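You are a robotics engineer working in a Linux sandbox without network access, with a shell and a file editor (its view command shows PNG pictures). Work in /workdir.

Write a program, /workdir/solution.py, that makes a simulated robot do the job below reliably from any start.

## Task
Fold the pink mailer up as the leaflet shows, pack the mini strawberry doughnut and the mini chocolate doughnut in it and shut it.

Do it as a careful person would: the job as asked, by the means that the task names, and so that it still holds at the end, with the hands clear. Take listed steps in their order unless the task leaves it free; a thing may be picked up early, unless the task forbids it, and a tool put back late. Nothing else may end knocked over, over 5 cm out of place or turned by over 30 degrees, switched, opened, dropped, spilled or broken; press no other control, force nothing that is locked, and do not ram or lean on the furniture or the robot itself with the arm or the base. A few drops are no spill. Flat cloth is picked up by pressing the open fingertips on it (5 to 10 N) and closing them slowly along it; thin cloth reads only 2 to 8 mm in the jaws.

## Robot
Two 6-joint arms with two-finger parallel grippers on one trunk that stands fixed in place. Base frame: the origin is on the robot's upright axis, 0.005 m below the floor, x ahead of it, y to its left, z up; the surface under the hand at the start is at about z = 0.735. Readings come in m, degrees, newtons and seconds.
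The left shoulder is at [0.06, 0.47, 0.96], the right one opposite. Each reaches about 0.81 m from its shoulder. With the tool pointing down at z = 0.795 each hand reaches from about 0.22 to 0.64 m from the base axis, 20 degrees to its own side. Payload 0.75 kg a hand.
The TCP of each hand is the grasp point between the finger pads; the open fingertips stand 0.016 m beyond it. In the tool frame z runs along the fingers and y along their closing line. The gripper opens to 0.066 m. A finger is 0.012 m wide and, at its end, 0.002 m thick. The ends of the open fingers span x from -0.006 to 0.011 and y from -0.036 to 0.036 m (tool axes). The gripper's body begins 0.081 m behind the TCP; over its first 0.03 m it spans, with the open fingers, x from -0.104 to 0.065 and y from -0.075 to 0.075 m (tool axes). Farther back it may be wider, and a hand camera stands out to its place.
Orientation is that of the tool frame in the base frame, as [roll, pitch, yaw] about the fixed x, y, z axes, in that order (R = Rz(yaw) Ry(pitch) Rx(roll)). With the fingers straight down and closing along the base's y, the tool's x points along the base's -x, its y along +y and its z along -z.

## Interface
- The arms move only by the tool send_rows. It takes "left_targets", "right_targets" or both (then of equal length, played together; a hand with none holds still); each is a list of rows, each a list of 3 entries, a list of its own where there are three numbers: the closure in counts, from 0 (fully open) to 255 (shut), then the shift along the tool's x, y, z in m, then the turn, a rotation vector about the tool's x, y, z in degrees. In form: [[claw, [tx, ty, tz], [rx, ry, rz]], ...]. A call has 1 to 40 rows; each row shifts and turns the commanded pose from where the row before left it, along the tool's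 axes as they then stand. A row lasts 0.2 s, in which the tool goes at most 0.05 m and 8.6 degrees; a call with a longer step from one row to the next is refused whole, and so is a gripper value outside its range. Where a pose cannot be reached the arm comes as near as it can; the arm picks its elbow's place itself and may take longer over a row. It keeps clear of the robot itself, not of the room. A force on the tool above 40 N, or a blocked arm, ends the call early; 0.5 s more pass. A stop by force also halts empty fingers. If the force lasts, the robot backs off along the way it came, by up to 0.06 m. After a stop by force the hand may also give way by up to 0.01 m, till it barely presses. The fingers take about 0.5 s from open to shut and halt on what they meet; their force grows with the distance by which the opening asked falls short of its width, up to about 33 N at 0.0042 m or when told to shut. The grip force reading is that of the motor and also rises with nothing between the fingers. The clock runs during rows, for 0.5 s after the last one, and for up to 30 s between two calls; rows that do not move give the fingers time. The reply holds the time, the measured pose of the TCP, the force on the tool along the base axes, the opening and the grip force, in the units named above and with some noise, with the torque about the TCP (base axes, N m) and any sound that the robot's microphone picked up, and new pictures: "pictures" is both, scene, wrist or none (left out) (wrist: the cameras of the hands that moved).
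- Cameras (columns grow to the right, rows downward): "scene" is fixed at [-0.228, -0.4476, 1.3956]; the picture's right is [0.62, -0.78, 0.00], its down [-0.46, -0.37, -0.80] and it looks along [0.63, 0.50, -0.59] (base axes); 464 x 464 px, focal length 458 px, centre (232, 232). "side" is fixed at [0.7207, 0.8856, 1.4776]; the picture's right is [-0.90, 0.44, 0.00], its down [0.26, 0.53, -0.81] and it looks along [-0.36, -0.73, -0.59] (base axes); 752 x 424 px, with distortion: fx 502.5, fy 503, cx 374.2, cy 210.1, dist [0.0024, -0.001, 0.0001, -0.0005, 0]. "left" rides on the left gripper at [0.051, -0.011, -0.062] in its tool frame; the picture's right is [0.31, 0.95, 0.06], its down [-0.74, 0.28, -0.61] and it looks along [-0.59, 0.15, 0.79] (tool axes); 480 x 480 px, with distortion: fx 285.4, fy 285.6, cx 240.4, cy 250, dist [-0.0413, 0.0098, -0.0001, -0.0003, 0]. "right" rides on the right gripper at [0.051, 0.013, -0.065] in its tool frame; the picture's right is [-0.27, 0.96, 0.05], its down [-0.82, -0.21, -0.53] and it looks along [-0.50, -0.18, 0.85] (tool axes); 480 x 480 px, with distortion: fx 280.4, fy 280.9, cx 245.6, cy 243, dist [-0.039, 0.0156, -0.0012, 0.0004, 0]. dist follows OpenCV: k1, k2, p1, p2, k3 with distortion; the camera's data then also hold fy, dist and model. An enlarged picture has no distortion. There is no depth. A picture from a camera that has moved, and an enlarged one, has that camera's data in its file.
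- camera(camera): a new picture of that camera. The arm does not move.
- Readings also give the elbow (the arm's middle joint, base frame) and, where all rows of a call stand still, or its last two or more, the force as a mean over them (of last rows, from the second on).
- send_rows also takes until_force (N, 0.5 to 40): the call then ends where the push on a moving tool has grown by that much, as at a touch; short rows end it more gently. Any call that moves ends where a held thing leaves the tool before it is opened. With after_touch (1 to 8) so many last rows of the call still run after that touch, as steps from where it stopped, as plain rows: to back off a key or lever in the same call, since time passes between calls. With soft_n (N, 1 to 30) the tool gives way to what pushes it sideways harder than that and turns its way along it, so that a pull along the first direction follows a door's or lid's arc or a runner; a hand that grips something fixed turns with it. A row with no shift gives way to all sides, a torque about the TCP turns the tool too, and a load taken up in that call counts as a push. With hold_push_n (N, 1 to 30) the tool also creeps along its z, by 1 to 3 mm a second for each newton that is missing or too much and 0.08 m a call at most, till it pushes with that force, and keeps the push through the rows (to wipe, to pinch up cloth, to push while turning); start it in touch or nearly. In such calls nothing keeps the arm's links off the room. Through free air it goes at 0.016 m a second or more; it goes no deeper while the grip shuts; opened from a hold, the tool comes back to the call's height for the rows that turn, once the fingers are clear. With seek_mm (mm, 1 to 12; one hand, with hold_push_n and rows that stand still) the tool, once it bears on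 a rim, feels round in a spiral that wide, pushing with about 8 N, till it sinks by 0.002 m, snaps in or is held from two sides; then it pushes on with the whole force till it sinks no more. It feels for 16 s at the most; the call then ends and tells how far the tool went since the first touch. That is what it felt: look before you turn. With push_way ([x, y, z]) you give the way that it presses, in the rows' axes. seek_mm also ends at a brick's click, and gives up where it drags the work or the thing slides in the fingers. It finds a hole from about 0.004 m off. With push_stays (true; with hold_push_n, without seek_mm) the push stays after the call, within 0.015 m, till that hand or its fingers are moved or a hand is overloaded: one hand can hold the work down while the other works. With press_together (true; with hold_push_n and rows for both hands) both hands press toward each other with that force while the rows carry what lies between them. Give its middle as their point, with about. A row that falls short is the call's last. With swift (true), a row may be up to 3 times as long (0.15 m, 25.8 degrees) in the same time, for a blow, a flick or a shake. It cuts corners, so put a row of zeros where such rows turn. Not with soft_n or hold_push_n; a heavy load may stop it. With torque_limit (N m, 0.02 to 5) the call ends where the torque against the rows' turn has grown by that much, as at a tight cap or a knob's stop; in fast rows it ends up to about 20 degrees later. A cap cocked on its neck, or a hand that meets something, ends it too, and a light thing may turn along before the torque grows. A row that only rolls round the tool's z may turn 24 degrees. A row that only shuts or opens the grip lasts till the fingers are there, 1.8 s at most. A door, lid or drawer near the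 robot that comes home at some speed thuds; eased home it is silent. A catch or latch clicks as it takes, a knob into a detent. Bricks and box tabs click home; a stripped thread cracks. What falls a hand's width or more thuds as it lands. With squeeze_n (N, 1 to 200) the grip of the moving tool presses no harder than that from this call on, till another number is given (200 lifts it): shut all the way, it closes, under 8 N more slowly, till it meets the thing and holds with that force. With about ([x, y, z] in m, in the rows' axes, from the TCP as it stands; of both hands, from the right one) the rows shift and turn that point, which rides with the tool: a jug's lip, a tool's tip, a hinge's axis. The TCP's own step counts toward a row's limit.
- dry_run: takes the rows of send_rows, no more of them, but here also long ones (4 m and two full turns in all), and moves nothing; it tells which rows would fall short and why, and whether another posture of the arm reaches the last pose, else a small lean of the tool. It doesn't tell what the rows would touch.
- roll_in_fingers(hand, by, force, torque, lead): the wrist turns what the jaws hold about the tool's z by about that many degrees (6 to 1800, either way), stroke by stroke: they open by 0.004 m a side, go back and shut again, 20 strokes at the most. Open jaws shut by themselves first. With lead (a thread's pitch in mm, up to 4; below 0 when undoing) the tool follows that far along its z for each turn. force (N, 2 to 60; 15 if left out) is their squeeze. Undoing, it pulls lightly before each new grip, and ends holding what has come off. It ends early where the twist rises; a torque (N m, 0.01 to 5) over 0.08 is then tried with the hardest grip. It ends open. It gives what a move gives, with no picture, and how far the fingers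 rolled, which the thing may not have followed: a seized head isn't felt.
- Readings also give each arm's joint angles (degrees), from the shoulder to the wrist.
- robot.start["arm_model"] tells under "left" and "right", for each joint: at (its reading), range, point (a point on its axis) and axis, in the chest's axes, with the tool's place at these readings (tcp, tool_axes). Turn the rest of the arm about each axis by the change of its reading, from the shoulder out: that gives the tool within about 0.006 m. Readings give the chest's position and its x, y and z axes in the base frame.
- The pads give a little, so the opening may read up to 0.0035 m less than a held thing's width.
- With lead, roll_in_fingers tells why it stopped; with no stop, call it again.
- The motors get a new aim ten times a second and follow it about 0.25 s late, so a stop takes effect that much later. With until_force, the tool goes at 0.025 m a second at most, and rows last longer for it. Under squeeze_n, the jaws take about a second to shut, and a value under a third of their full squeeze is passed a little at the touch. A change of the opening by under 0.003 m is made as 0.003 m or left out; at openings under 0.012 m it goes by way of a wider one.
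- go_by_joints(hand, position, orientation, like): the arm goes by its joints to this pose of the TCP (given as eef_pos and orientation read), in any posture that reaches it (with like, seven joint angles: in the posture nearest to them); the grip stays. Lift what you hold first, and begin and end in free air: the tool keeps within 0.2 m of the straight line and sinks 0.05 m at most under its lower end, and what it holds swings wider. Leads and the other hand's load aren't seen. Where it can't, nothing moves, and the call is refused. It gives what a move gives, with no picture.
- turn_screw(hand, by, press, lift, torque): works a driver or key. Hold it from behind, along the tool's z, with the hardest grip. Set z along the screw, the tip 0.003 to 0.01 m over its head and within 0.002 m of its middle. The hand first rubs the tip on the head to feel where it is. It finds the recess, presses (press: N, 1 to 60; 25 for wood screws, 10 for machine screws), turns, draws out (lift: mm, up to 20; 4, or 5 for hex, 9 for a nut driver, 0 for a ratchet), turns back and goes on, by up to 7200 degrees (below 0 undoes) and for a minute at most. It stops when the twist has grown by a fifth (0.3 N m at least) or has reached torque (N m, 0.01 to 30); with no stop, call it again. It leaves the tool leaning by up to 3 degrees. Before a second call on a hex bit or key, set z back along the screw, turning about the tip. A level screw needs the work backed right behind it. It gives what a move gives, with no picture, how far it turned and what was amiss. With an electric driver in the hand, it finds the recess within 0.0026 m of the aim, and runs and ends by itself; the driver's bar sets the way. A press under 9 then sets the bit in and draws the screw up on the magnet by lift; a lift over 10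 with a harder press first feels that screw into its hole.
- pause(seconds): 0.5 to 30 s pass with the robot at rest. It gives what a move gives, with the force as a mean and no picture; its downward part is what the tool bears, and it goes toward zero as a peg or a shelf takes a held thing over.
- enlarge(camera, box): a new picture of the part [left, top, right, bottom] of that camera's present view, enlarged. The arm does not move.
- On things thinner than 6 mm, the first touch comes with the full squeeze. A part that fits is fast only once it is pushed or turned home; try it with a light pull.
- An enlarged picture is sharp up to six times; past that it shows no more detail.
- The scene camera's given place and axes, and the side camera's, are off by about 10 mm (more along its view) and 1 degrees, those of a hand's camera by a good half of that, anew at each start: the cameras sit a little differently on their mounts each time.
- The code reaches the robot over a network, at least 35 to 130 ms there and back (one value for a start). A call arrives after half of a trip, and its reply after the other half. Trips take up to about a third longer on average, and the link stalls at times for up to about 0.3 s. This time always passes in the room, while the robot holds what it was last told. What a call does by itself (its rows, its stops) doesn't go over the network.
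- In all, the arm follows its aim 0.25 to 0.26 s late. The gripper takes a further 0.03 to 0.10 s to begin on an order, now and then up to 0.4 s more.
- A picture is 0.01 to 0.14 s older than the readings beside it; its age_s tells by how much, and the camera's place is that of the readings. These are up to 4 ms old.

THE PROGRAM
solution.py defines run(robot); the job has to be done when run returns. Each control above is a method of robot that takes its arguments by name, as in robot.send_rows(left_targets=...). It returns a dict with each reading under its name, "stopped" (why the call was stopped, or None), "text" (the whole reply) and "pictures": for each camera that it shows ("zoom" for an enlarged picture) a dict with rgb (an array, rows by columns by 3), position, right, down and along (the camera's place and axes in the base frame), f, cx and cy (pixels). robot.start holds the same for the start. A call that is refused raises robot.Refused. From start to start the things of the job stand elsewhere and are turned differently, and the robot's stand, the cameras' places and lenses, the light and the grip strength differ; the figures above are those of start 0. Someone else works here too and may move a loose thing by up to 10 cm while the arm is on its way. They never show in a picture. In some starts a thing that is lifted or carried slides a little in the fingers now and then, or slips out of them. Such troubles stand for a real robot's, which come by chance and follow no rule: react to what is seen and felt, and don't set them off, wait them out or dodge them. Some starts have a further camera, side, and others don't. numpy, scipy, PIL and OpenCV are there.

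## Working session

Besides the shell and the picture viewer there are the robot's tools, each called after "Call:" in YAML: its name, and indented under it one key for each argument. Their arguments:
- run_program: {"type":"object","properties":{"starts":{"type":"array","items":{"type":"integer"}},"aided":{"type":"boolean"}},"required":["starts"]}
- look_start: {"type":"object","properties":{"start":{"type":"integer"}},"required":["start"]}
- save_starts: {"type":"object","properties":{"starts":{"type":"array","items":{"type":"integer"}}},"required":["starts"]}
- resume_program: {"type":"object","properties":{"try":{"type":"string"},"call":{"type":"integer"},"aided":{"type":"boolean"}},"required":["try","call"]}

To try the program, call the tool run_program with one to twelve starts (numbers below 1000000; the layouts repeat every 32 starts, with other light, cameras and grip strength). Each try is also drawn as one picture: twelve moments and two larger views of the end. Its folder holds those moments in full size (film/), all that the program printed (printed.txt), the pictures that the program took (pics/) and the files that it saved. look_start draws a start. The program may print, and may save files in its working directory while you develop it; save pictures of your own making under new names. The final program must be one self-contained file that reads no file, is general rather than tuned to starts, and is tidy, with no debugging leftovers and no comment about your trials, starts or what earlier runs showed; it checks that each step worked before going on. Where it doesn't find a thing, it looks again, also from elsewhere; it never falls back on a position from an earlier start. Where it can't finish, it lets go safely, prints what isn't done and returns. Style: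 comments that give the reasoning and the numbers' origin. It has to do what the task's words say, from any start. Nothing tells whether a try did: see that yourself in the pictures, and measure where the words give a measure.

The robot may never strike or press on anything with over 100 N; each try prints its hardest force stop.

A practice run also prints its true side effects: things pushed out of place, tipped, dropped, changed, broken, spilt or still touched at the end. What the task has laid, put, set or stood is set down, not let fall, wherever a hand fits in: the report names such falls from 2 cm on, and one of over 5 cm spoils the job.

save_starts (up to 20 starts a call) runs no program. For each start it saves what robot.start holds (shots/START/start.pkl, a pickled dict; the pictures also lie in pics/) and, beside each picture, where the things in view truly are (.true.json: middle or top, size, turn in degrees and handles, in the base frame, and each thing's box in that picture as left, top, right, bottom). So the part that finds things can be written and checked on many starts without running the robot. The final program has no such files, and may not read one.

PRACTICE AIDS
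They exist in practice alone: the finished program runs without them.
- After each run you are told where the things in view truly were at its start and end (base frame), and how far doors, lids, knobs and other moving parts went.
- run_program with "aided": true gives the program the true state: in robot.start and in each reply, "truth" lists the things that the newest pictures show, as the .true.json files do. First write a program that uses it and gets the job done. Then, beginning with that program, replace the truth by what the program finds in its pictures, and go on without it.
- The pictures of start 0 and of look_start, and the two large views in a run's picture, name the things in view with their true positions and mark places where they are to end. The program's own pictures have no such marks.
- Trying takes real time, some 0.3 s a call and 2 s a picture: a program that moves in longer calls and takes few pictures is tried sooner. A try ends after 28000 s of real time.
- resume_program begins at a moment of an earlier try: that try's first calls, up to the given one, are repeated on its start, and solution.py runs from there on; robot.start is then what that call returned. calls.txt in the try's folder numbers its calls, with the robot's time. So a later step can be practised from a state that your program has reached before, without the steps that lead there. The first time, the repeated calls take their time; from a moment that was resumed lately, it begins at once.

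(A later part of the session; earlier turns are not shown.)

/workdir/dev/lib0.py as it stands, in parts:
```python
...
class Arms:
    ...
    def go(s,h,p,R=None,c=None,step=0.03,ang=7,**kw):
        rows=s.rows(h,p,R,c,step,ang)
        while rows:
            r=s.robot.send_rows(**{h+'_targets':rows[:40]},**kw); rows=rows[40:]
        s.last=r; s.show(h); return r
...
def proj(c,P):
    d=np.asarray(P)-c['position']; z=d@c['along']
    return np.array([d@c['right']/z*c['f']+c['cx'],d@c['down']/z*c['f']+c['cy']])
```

```bash
cd /workdir; cat > dev/mont.py <<'E'
import sys,glob
from PIL import Image, ImageDraw
# usage: mont.py out cols size files...
out,cols,size=sys.argv[1],int(sys.argv[2]),int(sys.argv[3]); fs=sys.argv[4:]
ims=[Image.open(f).convert('RGB') for f in fs]
h=max(int(size*i.height/i.width) for i in ims)
rows=(len(ims)+cols-1)//cols
M=Image.new('RGB',(cols*size,rows*h))
for k,(i,f) in enumerate(zip(ims,fs)):
    i=i.resize((size,int(size*i.height/i.width)),Image.LANCZOS); ImageDraw.Draw(i).text((3,3),f.split('/')[-1],fill=(255,255,0))
    M.paste(i,(k%cols*size,k//cols*h))
M.save(out)
E
head -12 runs/004_start12/printed.txt; python3 dev/mont.py pics/m.png 4 460 $(ls runs/004_start12/pics/*zoom.png) $(ls runs/004_start12/pics/0[0-9][1-9]_left.png runs/004_start12/pics/0[1-9]0_left.png 2>/dev/null)
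```

```text
1.8 left cmd [0.36 0.15 0.92] err [-1.1 -1.1  2.8] [-0.1 -0.4  0.3] F [-4.5, 4.0, -1.2] w 0.0661 [43.6, 36.3, 0.0, 65.8, 7.9, 102.0, 18.3] None
3.5 left cmd [0.36 0.15 0.92] err [-0.9 -1.8  2. ] [-0.2 -0.2  0.1] F [-2.3, 2.1, 0.3] w 0.0 [43.6, 36.6, 0.0, 65.6, 8.0, 102.0, 18.1] None
7.2 left cmd [0.36 0.15 0.92] err [-0.3 -1.1  2.1] [-0.4 -0.1 -0.4] F [-1.7, 1.7, -1.1] w 0.0661 [43.5, 36.6, 0.0, 65.6, 7.9, 102.1, 107.4] None
8.8 left cmd [0.36 0.15 0.92] err [-0.1 -0.9  2.1] [-0.1 -0.3 -0.1] F [-0.6, -0.6, 0.2] w 0.0 [43.5, 36.6, 0.0, 65.6, 7.8, 102.1, 107.8] None
10.1 left cmd [0.36 0.15 0.92] err [-0.1 -0.9  2.1] [-0.1 -0.3 -0.1] F [-1.1, 0.6, 0.3] w 0.0 [43.5, 36.6, 0.0, 65.6, 7.8, 102.1, 107.8] None
10.9 left cmd [0.36 0.15 0.92] err [-0.1 -0.9  2.1] [-0.1 -0.3 -0.1] F [-0.6, 0.1, 0.1] w 0.0 [43.5, 36.6, 0.0, 65.6, 7.8, 102.1, 107.8] None
11.7 left cmd [0.36 0.15 0.92] err [-0.1 -0.9  2.1] [-0.1 -0.3 -0.1] F [-1.1, 1.5, 0.4] w 0.0 [43.5, 36.6, 0.0, 65.6, 7.8, 102.1, 107.8] None
12.6 left cmd [0.36 0.15 0.92] err [-0.1 -0.9  2.1] [-0.1 -0.3 -0.1] F [-1.0, 1.1, 0.1] w 0.0 [43.5, 36.6, 0.0, 65.6, 7.8, 102.1, 107.8] None
15.2 left cmd [0.36 0.15 0.92] err [ 1.  -0.2 -9.3] [1.1 0.9 0.3] F [2.7, -3.5, 0.0] w 0.0 [46.8, 21.3, 0.0, 89.6, -0.1, 70.6, 47.1] None
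16.1 left cmd [0.37 0.15 0.92] err [-2.8  0.8 -5.1] [ 0.5  0.5 -0. ] F [-2.2, 2.0, -1.1] w 0.0 [46.1, 21.2, 0.0, 89.0, 0.1, 70.5, 46.0] None
16.9 left cmd [0.38 0.15 0.92] err [-2.2  0.   2.3] [-0.2 -0.2 -0.1] F [-3.7, 3.4, -1.3] w 0.0 [45.2, 21.5, 0.0, 87.0, 0.1, 71.2, 45.0] None
17.8 left cmd [0.37 0.15 0.92] err [ 2.2 -0.1 -2.5] [ 0.3  0.3 -0.1] F [3.1, -2.6, 1.6] w 0.0 [45.7, 21.6, 0.0, 87.8, 0.1, 71.0, 45.5] None
```

View /workdir/pics/m.png

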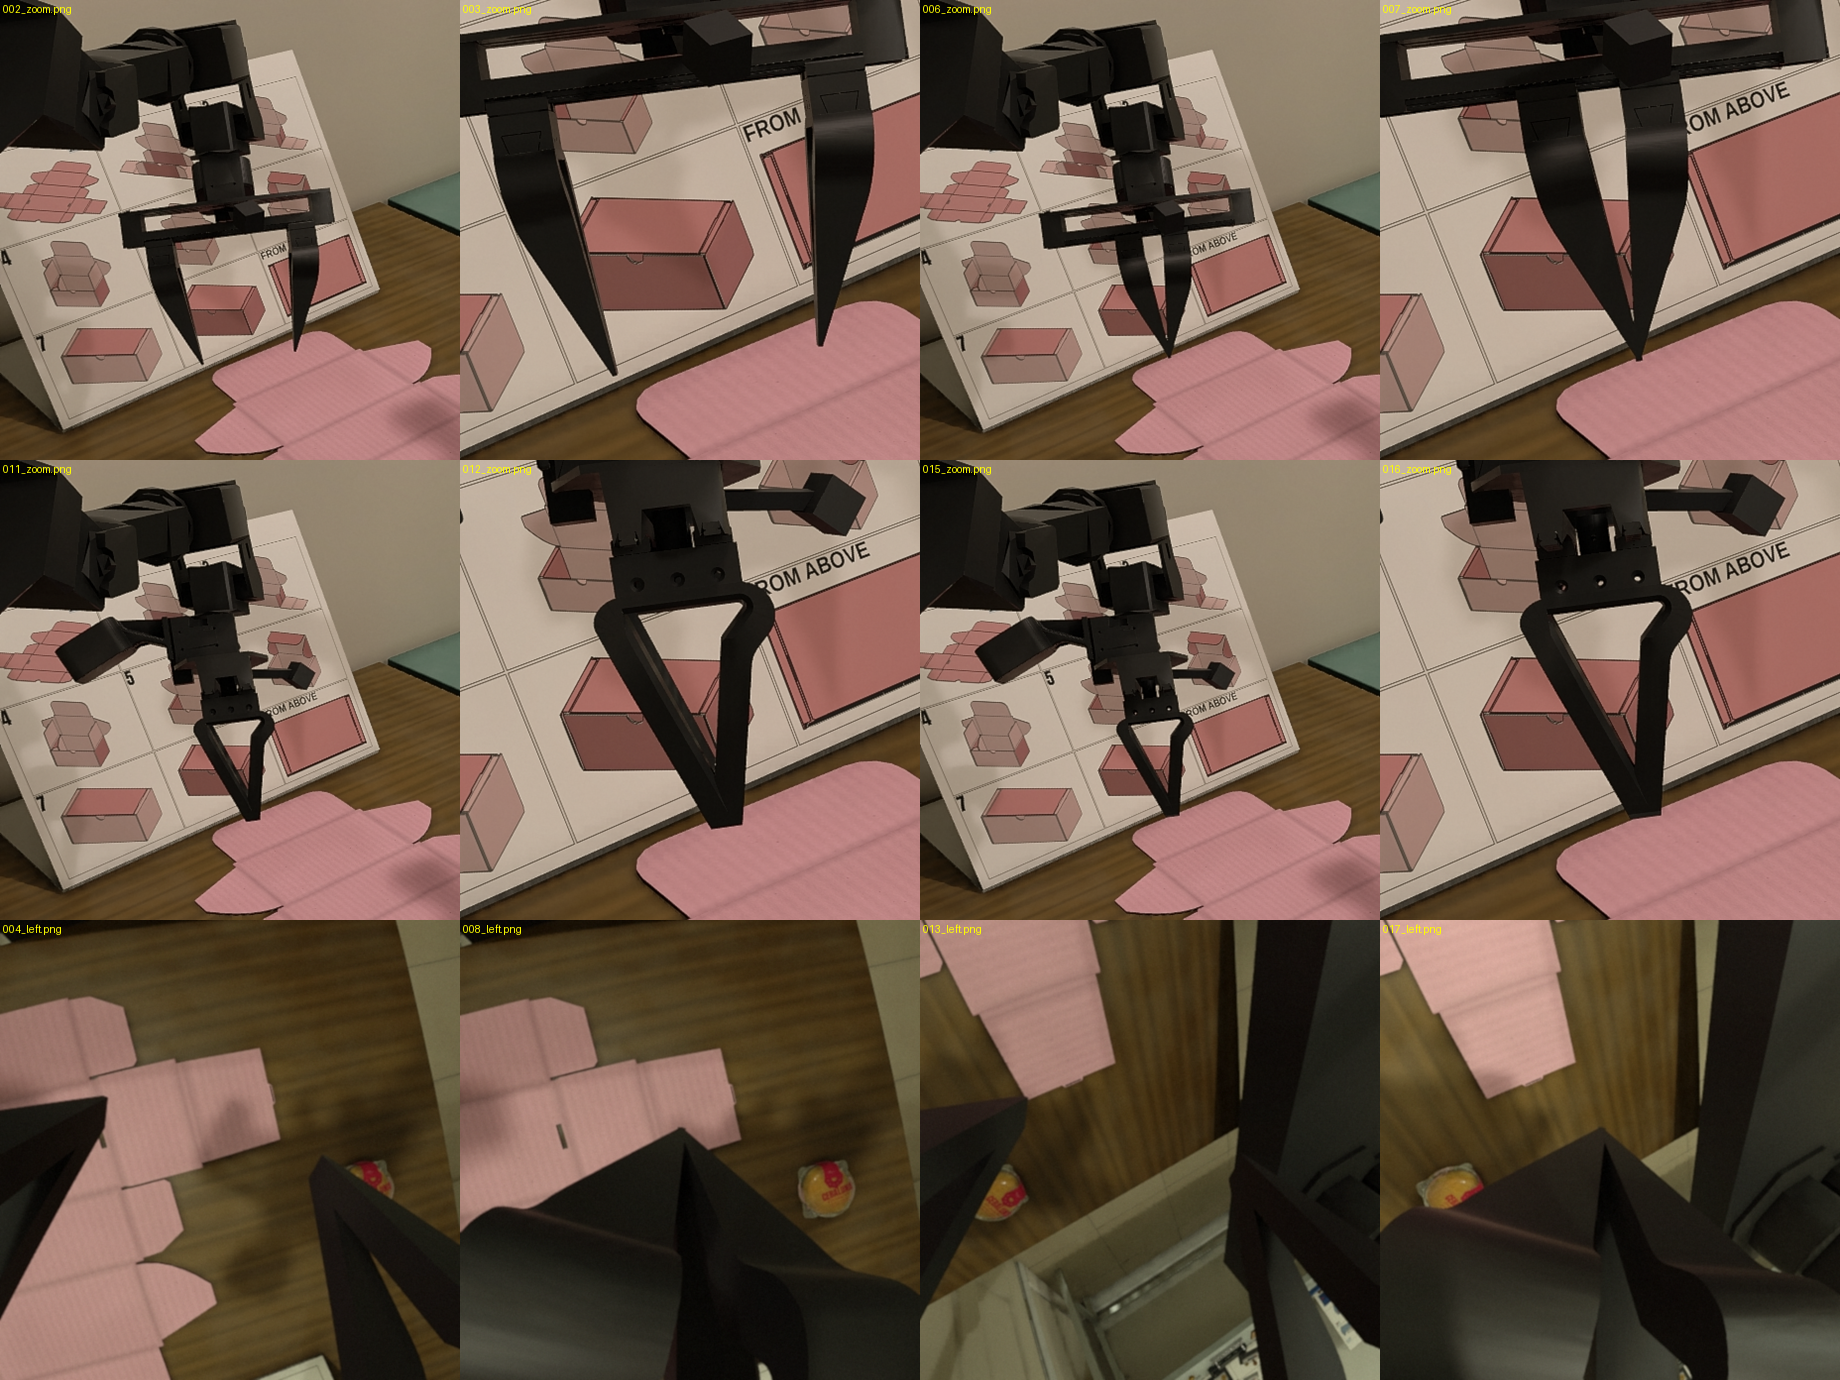

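```bash
cd /workdir; cat > dev/kin.py <<'E'
import json, time, pickle
import numpy as np, cv2
from scipy.spatial.transform import Rotation as Rot
HANDS=('left','right')
SIDE={'left':1.0,'right':-1.0}
def rpy(o): return Rot.from_euler('xyz', o, degrees=True).as_matrix()
def unit(v): v=np.asarray(v,float); return v/np.linalg.norm(v)
def frame(z,y):
    z=unit(z); y=np.asarray(y,float); y=unit(y-z*(y@z)); return np.column_stack([np.cross(y,z),y,z])
def Rx(a): c,s=np.cos(a),np.sin(a); return np.array([[1,0,0],[0,c,-s],[0,s,c]])
def Ry(a): c,s=np.cos(a),np.sin(a); return np.array([[c,0,s],[0,1,0],[-s,0,c]])
def Rz(a): c,s=np.cos(a),np.sin(a); return np.array([[c,-s,0],[s,c,0],[0,0,1]])
UP=np.array([0.05955,0,0.3]); L1=np.linalg.norm(UP); A1=np.arctan2(UP[0],UP[2]); L2=0.3; L3=0.2
def shoulder(h): return np.array([0.06,0.47*SIDE[h],0.96])
def fk(h,q):
    R=Rz(q[0])@Ry(q[1]); e=shoulder(h)+R@UP
    R=R@Ry(q[2]); w=e+R[:,2]*L2
    R=R@Rz(q[3])@Ry(q[4])@Rz(q[5])
    return w+R[:,2]*L3,R
def q_of(h,j):
    m=-SIDE[h]
    return np.radians([j[0]*m,j[1],j[3],j[4]*m,j[5],j[6]*m])
def ik(h,p,R,like=None):
    w=p-R[:,2]*L3-shoulder(h); q0=np.arctan2(w[1],w[0]); r=np.hypot(w[0],w[1]); d=min(np.hypot(r,w[2]),L1+L2-1e-5)
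    a=np.arctan2(r,w[2]); b=np.arccos((L1*L1+d*d-L2*L2)/(2*L1*d)); c=np.arccos((L2*L2+d*d-L1*L1)/(2*L2*d))
    q1=a-b-A1; q2=a+c-q1
    M=(Rz(q0)@Ry(q1+q2)).T@R
    q4=np.arccos(np.clip(M[2,2],-1,1)); q3=np.arctan2(M[1,2],M[0,2]); q5=np.arctan2(M[2,1],-M[2,0])
    q=np.array([q0,q1,q2,q3,q4,q5])
    if like is not None:
        alt=q.copy(); alt[3]+=np.pi; alt[4]*=-1; alt[5]+=np.pi
        c=[like+(x-like+np.pi)%(2*np.pi)-np.pi for x in(q,alt)]
        q=min(c,key=lambda x:np.abs(x-like).sum())
    return q
E
python3 - <<'E'
import sys; sys.path.insert(0,'dev')
from kin import *
for s in range(0,32,4):
    d=pickle.load(open(f'shots/{s}/start.pkl','rb'))
    for h in HANDS:
        m=d['arm_model'][h]; q=q_of(h,m['at']); p,R=fk(h,q)
        c=d['pictures'][h]; Rc=np.column_stack([c['right'],c['down'],c['along']])
        print(s,h,d[h+'_eef_pos'],np.round((p-d[h+'_eef_pos'])*1e3,1),np.round((p-m['tcp']-[0,0,.96])*1e3,1),np.round(Rot.from_matrix(R.T@rpy(d[h+'_orientation'])).as_rotvec(degrees=True),2),np.abs(ik(h,p,R)-q).max()<1e-6, np.round(R.T@(c['position']-p)*1e3,1), np.round(R.T@c['along'],2),np.round(R.T@c['right'],2),c['f'])
E
```

```text
0 left [0.3743, 0.6496, 0.9826] [-0.2  0.2 -0.4] [-0.1  0.  -0.2] [-0.01 -0.05 -0.01] True [ 50.6 -11.  -62.7] [-0.59  0.15  0.79] [0.31 0.95 0.06] 285.4
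0 right [0.4041, -0.2537, 0.9949] [-0.1 -0.1 -0.2] [-0.  -0.  -0.2] [ 0.02 -0.06  0.08] True [ 52.1  12.6 -65.3] [-0.5  -0.18  0.84] [-0.28  0.96  0.05] 280.4
4 left [0.3326, 0.1219, 1.0223] [-0.   0.  -0.1] [-0.   0.  -0.2] [-0.05 -0.06 -0.06] True [ 46.1 -18.9 -63.5] [-0.56  0.1   0.82] [ 0.18  0.98 -0.  ] 326.3
4 right [0.3166, -0.1593, 1.0271] [-0.   0.1 -0.3] [-0.  -0.  -0.3] [ 0.03 -0.    0.01] True [ 55.4  11.8 -65.1] [-0.53 -0.14  0.84] [-0.26  0.97  0.  ] 276.8
8 left [0.3546, 0.2229, 1.0599] [-0.   0.1 -0.2] [-0.   0.  -0.2] [-0.02 -0.09 -0.07] True [ 53.2 -14.5 -67.9] [-0.64  0.11  0.76] [0.25 0.97 0.07] 317.1
8 right [0.278, -0.0822, 1.0467] [-0.1  0.1 -0.3] [-0.1 -0.  -0.3] [-0.02 -0.09  0.04] True [ 52.2  10.9 -67.3] [-0.61 -0.14  0.78] [-0.22  0.98  0.01] 324.0
12 left [0.3148, 0.1621, 1.0434] [-0.  -0.  -0.2] [-0.  -0.  -0.2] [-0.01 -0.01 -0.04] True [ 50.1 -10.8 -63.8] [-0.52  0.21  0.83] [ 0.32  0.95 -0.03] 334.0
12 right [0.3225, -0.1463, 1.0242] [-0.1 -0.  -0.4] [-0.  -0.  -0.3] [ 0.01 -0.08  0.06] True [ 55.4  10.5 -64.4] [-0.58 -0.11  0.81] [-0.17  0.99  0.02] 344.8
16 left [0.3641, 0.2063, 0.9978] [-0.2  0.3 -0.3] [-0.   0.  -0.2] [-0.02 -0.06 -0.05] True [ 50.1  -8.6 -67.9] [-0.53  0.09  0.84] [0.2  0.98 0.03] 342.5
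16 right [0.279, -0.0796, 1.0487] [-0.1  0.1 -0.4] [-0.1 -0.  -0.3] [ 0.02 -0.06  0.06] True [ 49.1  14.5 -62.2] [-0.58 -0.14  0.8 ] [-0.29  0.96 -0.04] 331.7
20 left [0.318, 0.1567, 1.0391] [ 0.  -0.  -0.1] [-0.1 -0.  -0.2] [ 0.02 -0.07 -0.02] True [ 56.8 -13.9 -63.8] [-0.56  0.18  0.81] [ 0.27  0.96 -0.03] 271.4
20 right [0.3249, -0.7164, 0.9653] [ 0.1  0.1 -0.2] [-0.   0.  -0.2] [ 0.   -0.02  0.08] True [ 45.   17.4 -62.9] [-0.57 -0.17  0.81] [-0.25  0.97  0.03] 285.1
24 left [0.3546, 0.2228, 1.0486] [-0.2  0.  -0.3] [-0.1  0.  -0.3] [ 0.01 -0.04 -0.02] True [ 43.9 -15.9 -64.7] [-0.5   0.19  0.85] [ 0.24  0.97 -0.08] 274.1
24 right [0.3299, -0.1283, 1.0448] [ 0.  -0.3 -0.3] [-0.1 -0.1 -0.3] [ 0.01 -0.09  0.01] True [ 54.8  10.2 -66.8] [-0.56 -0.16  0.81] [-0.2   0.98  0.06] 282.3
28 left [0.3507, 0.0477, 0.9664] [-0.1 -0.  -0.2] [-0.1 -0.  -0.2] [ 0.04 -0.02 -0.07] True [ 48.2  -8.6 -63.6] [-0.61  0.17  0.78] [ 0.23  0.97 -0.04] 303.6
28 right [0.4147, -0.2984, 0.9792] [ 0.   0.3 -0.4] [-0.1  0.1 -0.2] [ 0.04 -0.02  0.09] True [ 53.    7.4 -65.2] [-0.62 -0.23  0.75] [-0.28  0.96  0.06] 281.1
```

```bash
cd /workdir; sed -i 's/0.47\*SIDE\[h\],0.96\]/0.47*SIDE[h],0.9602]/' dev/kin.py; cat dev/kin.py dev/lib0.py > solution.py; cat >> solution.py <<'E'
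def run(robot):
    A=Arms(robot); log=[]
    m=[t for t in robot.start['truth'] if t['name']=='pink mailer'][0]
    C=np.array(m['centre'])
    park={'left':[0.33,0.42,1.02],'right':[0.33,-0.42,1.02]}
    D=frame([0,0,-1],[0,1,0])
    for h in HANDS: A.go(h,park[h],D)
    Rm=Rz(np.radians(m['yaw']+90))
    zs=[]
    for cn in('scene','side'):
        cam=robot.start['pictures'][cn]
        zs.append(robot.camera(camera=cn)['pictures'][cn])
        for uv,hw in (((0.06,0),0.3),((0.0,0.15),0.15),((0.0,-0.15),0.15),((0.2,0),0.16)):
            P=C+Rm@[uv[0],uv[1],0]
            c=proj(cam,P); w=hw/np.linalg.norm(P-cam['position'])*cam['f']
            H,W=cam['rgb'].shape[:2]
            zs.append(robot.enlarge(camera=cn,box=[max(0,c[0]-w),max(0,c[1]-w),min(W,c[0]+w),min(H,c[1]+w)])['pictures']['zoom'])
    rng=np.random.default_rng(1)
    for h in HANDS:
        sg=SIDE[h]
        for i in range(22):
            tilt=np.radians(rng.uniform(0,55)); az=np.radians(rng.uniform(-50,20))*-sg
            yaw=np.radians(rng.uniform(-110,110))
            back=Rz(az)@[0,sg,0]
            z=-back*np.sin(tilt)-np.array([0,0,1])*np.cos(tilt)
            R0=frame(z,np.cross([0,0,1],-back))
            R=R0@Rz(yaw)
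            cam_along=R@[-0.56,0.15*sg,0.81]
            if cam_along[2]>-0.45: 
                R=R0@Rz(np.sign(yaw)*np.radians(100)); cam_along=R@[-0.56,0.15*sg,0.81]
            look=C+Rm@[rng.uniform(0.04,0.1),rng.uniform(-0.05,0.08)*sg,0]
            hgt=rng.uniform(0.14,0.26)
            pc=look-cam_along*hgt/-cam_along[2]
            p=pc-R@[0.051,-0.012*sg,-0.064]
            p[0]=np.clip(p[0],0.3,0.48); p[2]=max(p[2],C[2]+0.08)
            A.go(h,p,R,step=0.045,ang=8.5)
            r=robot.send_rows(**{h+'_targets':[[0,[0,0,0],[0,0,0]]]},pictures='wrist')
            log.append((h,p,R,r))
        A.go(h,park[h],D)
    pickle.dump((robot.start,zs,log),open('cal.pkl','wb'))
E
```

```text
(no output)
```

Call:
run_program:
  starts: [12,15]
  aided: true

```text
start 12: the program ran to its end; ended at 167 s after 102 calls; force stops 1, the hardest at 42 N; side effects: none; picture: runs/005_start12/film.png
truly, at the start (base frame, m): pink mailer middle [0.35, -0.019, 0.722], turned -85.0 degrees; mini strawberry doughnut middle [0.432, 0.297, 0.735], turned 90.0 degrees; pink mailer inside top [0.354, -0.019, 0.723], turned -85.0 degrees; mini chocolate doughnut middle [0.451, -0.253, 0.735], turned 1.0 degrees; pink mailer right outer wall middle [0.36, -0.148, 0.722], turned to -0.0 degrees (shut 90.0, open 0.0); pink mailer right front ear middle [0.278, -0.136, 0.722], turned to -0.0 degrees (shut 90.0, open 0.0); pink mailer right wall top middle [0.363, -0.186, 0.722], turned to -0.0 degrees (shut 90.0, open 0.0); pink mailer right inner wall middle [0.366, -0.224, 0.722], turned to -0.0 degrees (shut 90.0, open 0.0); pink mailer left inner wall middle [0.333, 0.186, 0.722], turned to -0.0 degrees (shut 90.0, open 0.0); pink mailer left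 wall top middle [0.336, 0.148, 0.722], turned to -0.0 degrees (shut 90.0, open 0.0); pink mailer right back ear middle [0.44, -0.123, 0.722], turned to 0.0 degrees (shut 90.0, open 0.0); pink mailer left outer wall middle [0.339, 0.11, 0.722], turned to -0.0 degrees (shut 90.0, open 0.0); pink mailer front wall middle [0.267, -0.026, 0.722], turned to -0.0 degrees (shut 90.0, open 0.0); pink mailer left front ear middle [0.26, 0.085, 0.722], turned to -0.0 degrees (shut 90.0, open 0.0); pink mailer left back ear middle [0.422, 0.098, 0.722], turned to 0.0 degrees (shut 90.0, open 0.0); pink mailer back wall middle [0.433, -0.012, 0.722], turned to -0.0 degrees (shut 90.0, open 0.0)
truly, at the end (base frame, m): pink mailer middle [0.395, -0.031, 0.722], turned -42.0 degrees; mini strawberry doughnut middle [0.432, 0.297, 0.735], turned 90.0 degrees; pink mailer inside top [0.397, -0.028, 0.723], turned -42.0 degrees; mini chocolate doughnut middle [0.52, -0.263, 0.735], turned -113.0 degrees; pink mailer front wall middle [0.339, -0.092, 0.722], turned to 0.0 degrees (shut 90.0, open 0.0); pink mailer left front ear middle [0.258, -0.017, 0.722], turned to 0.0 degrees (shut 90.0, open 0.0); pink mailer right front ear middle [0.422, -0.165, 0.722], turned to 0.1 degrees (shut 90.0, open 0.0); pink mailer left outer wall middle [0.299, 0.056, 0.722], turned to -0.0 degrees (shut 90.0, open 0.0); leaflet middle [0.756, 0.053, 0.853], turned -82.0 degrees; pink mailer right outer wall middle [0.49, -0.117, 0.722], turned to -0.0 degrees (shut 90.0, open 0.0); pink mailer lid middle [0.505, 0.091, 0.722], turned to 0.0 degrees (shut 90.0, open 0.0); pink mailer left wall top middle [0.27, 0.082, 0.722], turned to 0.0 degrees (shut 90.0, open 0.0); pink mailer back wall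 middle [0.45, 0.031, 0.722], turned to -0.0 degrees (shut 90.0, open 0.0)
truly, parts that move: pink mailer right outer wall turns from 90 (shut) to 0 (open) degrees: -0 at the start, -0 to -0 on the way, -0 at the end; pink mailer right front ear turns from 90 (shut) to 0 (open) degrees: -0 at the start, -0 to 0.1 on the way, 0.1 at the end; pink mailer right wall top turns from 90 (shut) to 0 (open) degrees: -0 at the start, -0 to 0.2 on the way, 0 at the end; pink mailer right inner wall turns from 90 (shut) to 0 (open) degrees: -0 at the start, -0 to -0 on the way, -0 at the end; pink mailer left inner wall turns from 90 (shut) to 0 (open) degrees: -0 at the start, -0 to -0 on the way, -0 at the end; pink mailer left wall top turns from 90 (shut) to 0 (open) degrees: -0 at the start, -0 to -0 on the way, 0 at the end; pink mailer right back ear turns from 90 (shut) to 0 (open) degrees: 0 at the start, 0 to 0.1 on the way, 0.1 at the end; pink mailer left outer wall turns from 90 (shut) to 0 (open) degrees: -0 at the start, -0 to -0 on the way, -0 at the end
 w 0.0661 [35.0, 49.4, 0.0, 73.6, 31.7, 46.5, -140.8] None
109.5 right cmd [ 0.3    -0.1628  0.9009] err [138.8  83.7 -94.4] [  26.7   88.  -109.9] F [3.7, 2.6, -1.8] w 0.0661 [41.4, 38.4, 0.0, 85.1, 19.3, 40.3, -175.1] None
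113.8 right cmd [ 0.48   -0.0587  0.8588] err [ -48.9  -10.3 -114. ] [ 28.6  60.2 -73.9] F [-0.8, -1.0, 5.5] w 0.0658 [31.7, 51.9, 0.0, 94.8, 96.9, 47.6, -153.6] stopped in row 15 (right hand): the force on the tool passed its limit at 42 N (the readings are from after the stop); the commanded pose is now the measured one
119.1 right cmd [ 0.3042 -0.1327  0.8768] err [ 73.5 119.2  23.8] [ 27.1  58.6 -74.1] F [-0.1, -0.2, -1.4] w 0.0661 [39.4, 34.9, 0.0, 86.1, 65.1, 56.8, 44.6] None
122.3 right cmd [ 0.3385 -0.1345  0.8336] err [ 26.  139.3  34.4] [ 28.2  58.4 -72.3] F [1.5, 1.8, -1.0] w 0.0661 [56.5, 28.8, 0.0, 111.3, 173.7, 21.3, -1.0] None
126.6 right cmd [ 0.4275 -0.1485  0.8751] err [-71.1  70.9 -52.6] [ 29.2  58.8 -73.3] F [-3.3, -0.8, 1.4] w 0.0661 [32.9, 38.7, 0.0, 103.6, 81.9, 58.6, -42.8] None
130.1 right cmd [0.3    0.0141 0.9133] err [217.3 -16.   -3.2] [ 32.4  55.8 -68.1] F [0.3, 1.1, 0.9] w 0.0661 [30.7, 69.6, 0.0, 19.5, 58.5, 81.7, 88.2] None
135.2 right cmd [ 0.4769 -0.0566  0.8181] err [-34.9  26.1 -66.8] [ 35.5  55.9 -66.4] F [-3.6, -7.1, 22.5] w 0.0641 [33.1, 58.3, 0.0, 77.5, 81.2, 54.1, -100.8] None
137.8 right cmd [ 0.4506 -0.1577  0.9143] err [ -89.    26.3 -124.7] [ 31.   56.5 -69. ] F [2.7, 1.3, -2.7] w 0.0661 [26.4, 41.1, 0.0, 106.1, 75.5, 61.0, -73.4] None
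142.2 right cmd [ 0.3925 -0.1528  0.8093] err [-51.9 119.6 -12.6] [ 30.1  46.4 -58.8] F [2.9, -4.4, 8.3] w 0.0661 [55.7, 41.9, 0.0, 121.9, 175.2, 56.9, -23.0] None
147.7 right cmd [ 0.4744 -0.057   0.8315] err [-24.4  13.6 -81.4] [ 31.2  50.5 -58.8] F [-3.8, -1.5, 6.2] w 0.0658 [31.8, 59.8, 0.0, 69.9, 66.7, 59.0, -97.2] None
153.0 right cmd [ 0.3547 -0.0353  0.8103] err [74.9 70.1 -3.4] [ 28.8  50.2 -60. ] F [-0.1, -2.1, -1.5] w 0.0661 [42.7, 53.6, 0.0, 64.3, 52.6, 49.2, 88.4] None
158.5 right cmd [ 0.4795 -0.0605  0.8229] err [-38.2  22.7 -82.3] [ 30.9  49.5 -58.3] F [-2.9, 0.1, 5.4] w 0.0658 [35.0, 54.4, 0.0, 88.7, 97.5, 43.3, -134.9] None
162.3 right cmd [ 0.4003 -0.0828  0.8127] err [ -3.4  70.3 -41.7] [ 28.5  50.1 -60.6] F [-1.3, -0.9, -1.3] w 0.0661 [39.5, 50.0, 0.0, 84.3, 72.8, 46.7, -20.3] None
166.6 right cmd [ 0.33 -0.42  1.02] err [-172.7  151.6  -48.2] [ 30.7  49.5 -58.7] F [2.3, 0.7, 0.0] w 0.0661 [17.6, -23.7, 0.0, 149.1, 56.8, 76.9, 56.1] None

start 15: the program ran to its end; ended at 164 s after 102 calls; force stops 1, the hardest at 46 N; side effects: none; picture: runs/005_start15/film.png
truly, at the start (base frame, m): pink mailer middle [0.348, -0.014, 0.739], turned -94.0 degrees; mini strawberry doughnut middle [0.525, 0.249, 0.752], turned -111.0 degrees; pink mailer inside top [0.352, -0.014, 0.741], turned -94.0 degrees; mini chocolate doughnut middle [0.4, -0.338, 0.752], turned -46.0 degrees; pink mailer right inner wall middle [0.334, -0.219, 0.739], turned to -0.0 degrees (shut 90.0, open 0.0); pink mailer right wall top middle [0.337, -0.181, 0.739], turned to -0.0 degrees (shut 90.0, open 0.0); pink mailer right outer wall middle [0.339, -0.142, 0.739], turned to -0.0 degrees (shut 90.0, open 0.0); pink mailer left wall top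 middle [0.36, 0.154, 0.739], turned to -0.0 degrees (shut 90.0, open 0.0); pink mailer left outer wall middle [0.357, 0.115, 0.739], turned to -0.0 degrees (shut 90.0, open 0.0); pink mailer right back ear middle [0.422, -0.13, 0.739], turned to 0.0 degrees (shut 90.0, open 0.0); pink mailer left inner wall middle [0.362, 0.192, 0.739], turned to -0.0 degrees (shut 90.0, open 0.0); pink mailer left front ear middle [0.275, 0.102, 0.739], turned to -0.0 degrees (shut 90.0, open 0.0); pink mailer right front ear middle [0.259, -0.119, 0.739], turned to -0.0 degrees (shut 90.0, open 0.0); pink mailer left back ear middle [0.437, 0.091, 0.739], turned to 0.0 degrees (shut 90.0, open 0.0); pink mailer right lid wing middle [0.504, -0.132, 0.739], turned to 0.0 degrees (shut 90.0, open 0.0); pink mailer front wall middle [0.266, -0.008, 0.739], turned to -0.0 degrees (shut 90.0, open 0.0)
truly, at the end (base frame, m): pink mailer middle [0.326, -0.008, 0.739], turned -99.0 degrees; mini strawberry doughnut middle [0.525, 0.249, 0.752], turned -111.0 degrees; pink mailer inside top [0.33, -0.009, 0.741], turned -99.0 degrees; mini chocolate doughnut middle [0.4, -0.338, 0.752], turned -46.0 degrees; pink mailer right inner wall middle [0.295, -0.212, 0.739], turned to 0.0 degrees (shut 90.0, open 0.0); pink mailer right wall top middle [0.3, -0.174, 0.739], turned to -0.0 degrees (shut 90.0, open 0.0); pink mailer right front ear middle [0.229, -0.105, 0.739], turned to 0.0 degrees (shut 90.0, open 0.0); pink mailer right outer wall middle [0.307, -0.136, 0.739], turned to -0.0 degrees (shut 90.0, open 0.0); pink mailer right back ear middle [0.39, -0.13, 0.739], turned to 0.1 degrees (shut 90.0, open 0.0); pink mailer front wall middle [0.245, 0.004, 0.739], turned to -0.0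 degrees (shut 90.0, open 0.0); pink mailer right lid wing middle [0.471, -0.14, 0.739], turned to 0.1 degrees (shut 90.0, open 0.0); pink mailer back wall middle [0.409, -0.021, 0.739], turned to -0.0 degrees (shut 90.0, open 0.0); pink mailer lid middle [0.489, -0.034, 0.739], turned to 0.0 degrees (shut 90.0, open 0.0); pink mailer left lid wing middle [0.504, 0.073, 0.739], turned to 0.1 degrees (shut 90.0, open 0.0); pink mailer left back ear middle [0.424, 0.088, 0.739], turned to 0.1 degrees (shut 90.0, open 0.0); pink mailer tuck flap middle [0.566, -0.046, 0.739], turned to 0.0 degrees (shut 90.0, open 0.0)
truly, parts that move: pink mailer right inner wall turns from 90 (shut) to 0 (open) degrees: -0 at the start, -0 to -0 on the way, 0 at the end; pink mailer right wall top turns from 90 (shut) to 0 (open) degrees: -0 at the start, -0 to -0 on the way, -0 at the end; pink mailer right outer wall turns from 90 (shut) to 0 (open) degrees: -0 at the start, -0 to -0 on the way, -0 at the end; pink mailer left wall top turns from 90 (shut) to 0 (open) degrees: -0 at the start, -0 to -0 on the way, 0 at the end; pink mailer left outer wall turns from 90 (shut) to 0 (open) degrees: -0 at the start, -0 to -0 on the way, -0 at the end; pink mailer right back ear turns from 90 (shut) to 0 (open) degrees: 0 at the start, 0 to 0.1 on the way, 0.1 at the end; pink mailer left inner wall turns from 90 (shut) to 0 (open) degrees: -0 at the start, -0 to -0 on the way, 0 at the end; pink mailer left front ear turns from 90 (shut) to 0 (open) degrees: -0 at the start, -0 to -0 on the way, 0 at the end
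, 3.4, -0.7] w 0.066 [34.4, 46.1, 0.0, 76.5, 31.5, 46.3, -142.5] None
107.3 right cmd [ 0.3    -0.1699  0.9179] err [ 141.5   81.5 -100. ] [  28.    89.3 -111.1] F [3.7, 2.5, -1.1] w 0.066 [40.2, 36.4, 0.0, 86.6, 20.3, 40.8, -174.8] None
111.5 right cmd [ 0.48   -0.0642  0.8758] err [ -45.3  -11.2 -114.5] [ 30.1  60.7 -74.9] F [0.2, -0.2, 4.6] w 0.0658 [30.8, 49.2, 0.0, 97.0, 97.7, 47.9, -153.4] stopped in row 14 (right hand): the force on the tool passed its limit at 46 N (the readings are from after the stop); the commanded pose is now the measured one
116.7 right cmd [ 0.3    -0.1377  0.8938] err [ 79.1 118.7  26.8] [ 28.3  58.5 -74.2] F [-0.6, 0.3, -2.4] w 0.066 [38.8, 32.1, 0.0, 87.1, 64.7, 57.2, 45.6] None
119.7 right cmd [ 0.3285 -0.1386  0.8506] err [ 37.9 142.3  39.3] [ 28.9  58.6 -72.6] F [1.4, 1.7, -0.8] w 0.066 [56.3, 25.7, 0.0, 111.2, 173.2, 18.6, 0.0] None
124.1 right cmd [ 0.4226 -0.1571  0.8921] err [-66.6  75.6 -48.3] [ 30.3  58.5 -73.4] F [-2.0, -1.8, 0.2] w 0.066 [32.5, 35.1, 0.0, 105.5, 81.5, 58.7, -41.6] None
127.9 right cmd [0.3    0.0075 0.9303] err [221.5 -16.   -2.2] [ 31.6  57.8 -71. ] F [-2.0, -1.3, 0.8] w 0.066 [29.9, 70.2, 0.0, 15.3, 59.0, 84.0, 94.1] None
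132.7 right cmd [ 0.4772 -0.0646  0.8351] err [-41.   28.  -66.5] [ 34.6  57.6 -69.4] F [-2.1, -5.2, 17.2] w 0.0643 [32.9, 54.6, 0.0, 81.4, 81.4, 54.1, -97.8] None
135.1 right cmd [ 0.4474 -0.164   0.9313] err [ -88.5   31.  -112.1] [ 30.8  58.  -71.6] F [3.1, 0.6, -2.2] w 0.066 [26.2, 36.3, 0.0, 108.3, 75.1, 61.8, -68.3] None
139.5 right cmd [ 0.3793 -0.1622  0.8263] err [-47.  128.7  -7.2] [ 28.1  47.8 -59.5] F [-1.1, -1.1, -2.3] w 0.066 [56.6, 36.3, 0.0, 124.2, 175.2, 51.9, -21.3] None
145.1 right cmd [ 0.475  -0.0639  0.8485] err [-21.4  12.3 -75.1] [ 30.1  48.7 -59.2] F [-3.3, -2.6, 1.6] w 0.066 [31.2, 55.8, 0.0, 71.8, 63.5, 59.2, -94.5] None
150.4 right cmd [ 0.3483 -0.0427  0.8273] err [82.6 78.5 16.2] [ 28.6  48.4 -59.2] F [-1.6, -0.1, -0.7] w 0.066 [43.1, 49.9, 0.0, 63.4, 48.2, 51.4, 92.6] None
155.9 right cmd [ 0.48   -0.0654  0.8399] err [-26.1  20.2 -72.6] [ 30.7  47.8 -58.8] F [0.4, 0.5, 1.0] w 0.066 [33.8, 50.5, 0.0, 89.3, 92.6, 42.1, -130.4] None
159.5 right cmd [ 0.3998 -0.0924  0.8297] err [ -1.3  76.8 -31. ] [ 28.1  48.6 -59.8] F [0.1, 0.7, -2.9] w 0.066 [39.4, 45.9, 0.0, 85.2, 68.5, 47.1, -16.5] None
163.5 right cmd [ 0.33 -0.42  1.02] err [-167.7  164.5  -34.7] [ 30.5  48.1 -58.2] F [2.4, 0.8, -0.5] w 0.066 [21.6, -24.3, 0.0, 145.7, 56.8, 75.6, 60.7] None
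```

```bash
cd /workdir; ls runs runs/*15
```

```text
runs:
003_start0
004_start12
005_start12
005_start15

runs/005_start15:
cal.pkl
calls.txt
film
film.png
pics
printed.txt
solution.py
```

```bash
cd /workdir; cut -c1-130 runs/005_start15/printed.txt | head -34; python3 - <<'E'
import sys; sys.path.insert(0,'dev')
from kin import *
st,zs,log=pickle.load(open('runs/005_start15/cal.pkl','rb'))
m=[t for t in st['truth'] if t['name']=='pink mailer'][0]
C=np.array(m['centre'])+[0,0,0.0015]; Rm=Rz(np.radians(m['yaw']+90))
U,V=np.meshgrid(np.arange(300,-150,-0.5),np.arange(270,-270,-0.5),indexing='ij')
P=C+np.stack([U,V,0*U],-1)@Rm.T/1000
out=[]
for c in (zs[1],zs[6]):
    d=P-c['position']; z=d@c['along']
    out.append(cv2.remap(c['rgb'],(d@c['right']/z*c['f']+c['cx']).astype('f4'),(d@c['down']/z*c['f']+c['cy']).astype('f4'),cv2.INTER_CUBIC))
cv2.imwrite('pics/m.png',cv2.resize(np.hstack(out)[...,::-1],None,fx=.8,fy=.8))
E
```

```text
2.6 left cmd [0.33 0.42 1.02] err [-0.6 -2.5 -2.7] [-0.5  0.7  0. ] F [3.4, -1.2, 0.7] w 0.066 [10.6, -14.9, 0.0, 114.1, 0.7, 81.4
4.6 right cmd [ 0.33 -0.42  1.02] err [ 1.2  1.4 -2.8] [ 0.2  0.7 -0. ] F [2.7, -0.1, 0.1] w 0.066 [10.5, -14.5, 0.0, 113.8, 0.4, 
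8.2 left cmd [0.3672 0.0586 0.8727] err [-2.8  3.3  2.8] [0.3 0.1 0. ] F [-2.1, 2.9, 0.8] w 0.066 [43.9, 28.6, 0.0, 89.8, 31.6, 52
12.8 left cmd [0.48   0.2683 0.9009] err [-15.2 -29.8  -7.2] [-0.4 12.7 14.9] F [1.9, -0.3, -0.1] w 0.066 [17.6, 15.3, 0.0, 113.8,
17.2 left cmd [0.3286 0.0607 0.8755] err [ 44.4 -57.8  27.7] [-0.5 11.6 14.9] F [-3.1, 3.6, -0.6] w 0.066 [49.6, 38.3, 0.0, 65.0, 
20.2 left cmd [0.405  0.1882 0.9415] err [ 19.2 -47.3  -0.5] [ 0.2 13.2 15.5] F [4.1, -3.0, 0.3] w 0.066 [38.0, 27.1, 0.0, 74.8, 1
23.4 left cmd [0.48   0.2833 0.9591] err [-13.5 -45.6   1.2] [ 4.8 17.8 24.6] F [-1.0, -0.3, -0.2] w 0.066 [13.1, 13.5, 0.0, 104.5
26.1 left cmd [0.4716 0.2062 0.9342] err [  9.6 -37.8  -8.4] [ 4.2 18.1 24.6] F [-2.5, 2.6, -0.5] w 0.066 [33.9, 26.3, 0.0, 79.6, 
29.5 left cmd [0.3156 0.1224 0.9192] err [ 64.5 -95.1  25.4] [ 4.6 17.7 24.7] F [-2.5, 2.8, -1.5] w 0.066 [49.3, 59.5, 0.0, 16.1, 
33.0 left cmd [0.4387 0.2963 0.9289] err [-23.1 -63.5   5.5] [ 5.8 18.8 24.8] F [2.5, -1.7, 0.8] w 0.066 [29.2, 8.2, 0.0, 106.2, 1
35.7 left cmd [0.48   0.0968 0.9185] err [ 30.9   7.1 -11. ] [ 0.8 13.2 26.5] F [-0.6, 0.2, 1.2] w 0.066 [34.3, 61.9, 0.0, 18.0, 1
37.8 left cmd [0.4563 0.1574 0.8768] err [ -7.7  -8.8 -17.6] [ 2.9 15.6 26.4] F [4.0, -2.1, -0.8] w 0.066 [36.9, 37.5, 0.0, 72.9, 
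40.6 left cmd [0.3488 0.1511 0.8639] err [  6.5 -56.1   7.4] [ 3.2 14.8 26.4] F [3.2, -4.0, -1.4] w 0.066 [50.6, 28.4, 0.0, 86.3, 
44.0 left cmd [0.48   0.0541 0.8806] err [ 29.7  10.4 -17.2] [ 1.6 13.7 29.2] F [-3.5, 2.7, 0.2] w 0.066 [37.7, 66.5, 0.0, 17.3, 1
47.4 left cmd [0.48   0.3665 0.9497] err [-98.9 -26.5   4. ] [ 2.  14.5 28.5] F [2.2, 0.0, -0.8] w 0.066 [6.3, -13.1, 0.0, 135.3, 
49.4 left cmd [0.48   0.1453 0.8616] err [-78.4 131.2  62.9] [ 2.1 13.6 51. ] F [-2.2, 1.2, 1.0] w 0.066 [14.6, -0.2, 0.0, 128.8, 
52.3 left cmd [0.3833 0.1939 0.8744] err [-71.5  41.8  85.9] [ 2.1 13.1 50.5] F [-1.6, 2.5, -0.9] w 0.066 [59.3, -8.7, 0.0, 126.1,
57.3 left cmd [ 0.3    -0.0403  0.8664] err [122.   86.1  72.7] [-8.5 17.7 66.5] F [-3.1, 5.1, -1.3] w 0.066 [56.4, 29.5, 0.0, 75.
59.0 left cmd [0.3629 0.0915 0.8712] err [ 59.4 -45.7  67.9] [-42.1  14.7 169.9] F [0.0, 1.1, 1.2] w 0.066 [56.4, 29.5, 0.0, 75.1,
60.6 left cmd [0.48   0.1696 0.8617] err [ -57.9 -124.2   78.1] [ 54.3 -45.2 -41.2] F [-0.5, 0.4, 0.3] w 0.066 [56.7, 29.5, 0.0, 7
62.2 left cmd [0.3    0.0111 0.9168] err [116.6  35.7  14. ] [ 0.1 32.2 66.3] F [0.8, -1.6, 0.7] w 0.066 [57.4, 29.5, 0.0, 77.1, -
63.8 left cmd [0.3188 0.0044 0.8707] err [93.3 40.4 57.3] [-7.5 17.7 61.6] F [0.0, -1.4, 2.3] w 0.066 [57.3, 29.5, 0.0, 77.1, -23.
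68.4 left cmd [0.48   0.0684 0.8706] err [-56.3 143.4  -0.6] [-6.1 18.6 61.5] F [4.1, -1.3, -1.1] w 0.066 [26.0, 13.9, 0.0, 119.1,
70.8 left cmd [ 0.3    -0.0311  0.8872] err [125.7 202.1   7.9] [   9.3  -57.6 -151.6] F [-2.5, 0.9, 0.6] w 0.066 [28.2, 16.4, 0.0
74.5 left cmd [0.33 0.42 1.02] err [ 131.1 -409.4  133.3] [   8.4  -56.2 -155.5] F [-1.6, 1.4, -0.2] w 0.066 [42.7, 42.1, 0.0, 14.
76.5 right cmd [ 0.3    -0.2046  0.9344] err [ 0.1 -3.1  7. ] [ 0.1 -1.1  0.4] F [-0.1, 0.5, 2.1] w 0.066 [22.2, -2.0, 0.0, 134.3,
82.4 right cmd [ 0.48   -0.1366  0.8501] err [-1.8 -0.8  4.2] [-0.1 -0.  -0. ] F [-3.0, -1.3, 0.9] w 0.066 [29.0, 29.8, 0.0, 96.8,
84.8 right cmd [ 0.48   -0.2316  0.8611] err [ -3.4   1.6 -10.5] [0.  0.8 0.2] F [-1.5, 0.0, -1.4] w 0.066 [19.0, 29.8, 0.0, 93.3,
87.0 right cmd [ 0.48   -0.3494  0.9309] err [  1.8  61.6 -41.9] [-9.1 20.8 -8. ] F [3.7, 0.0, -0.9] w 0.066 [9.0, 19.6, 0.0, 106.
89.9 right cmd [ 0.4783 -0.2003  0.9396] err [ 22.8  58.2 -56.4] [-8.9 19.  -8.4] F [-5.8, -3.1, -0.5] w 0.066 [33.4, 58.7, 0.0, 2
94.8 right cmd [ 0.3    -0.0775  0.9274] err [ 44.9  82.4 -39.9] [-10.8  20.2  -8.6] F [2.6, 2.5, -1.5] w 0.066 [50.0, 37.0, 0.0, 
97.8 right cmd [ 0.3435 -0.1283  0.8653] err [ 15.5  70.6 -19.5] [-8.9 19.3 -9.3] F [-2.4, -1.8, 0.8] w 0.066 [47.0, 47.0, 0.0, 60
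102.4 right cmd [ 0.4789 -0.1572  0.8525] err [ -3.9  45.8 -56.9] [-9.3 19.4 -8.9] F [-3.1, -2.4, 0.8] w 0.066 [35.2, 52.5, 0.0, 5
104.7 right cmd [ 0.48   -0.1366  0.8692] err [ -0.5  45.5 -83.4] [-10.5  20.7  -8.5] F [4.4, 3.4, -0.7] w 0.066 [34.4, 46.1, 0.0,
```

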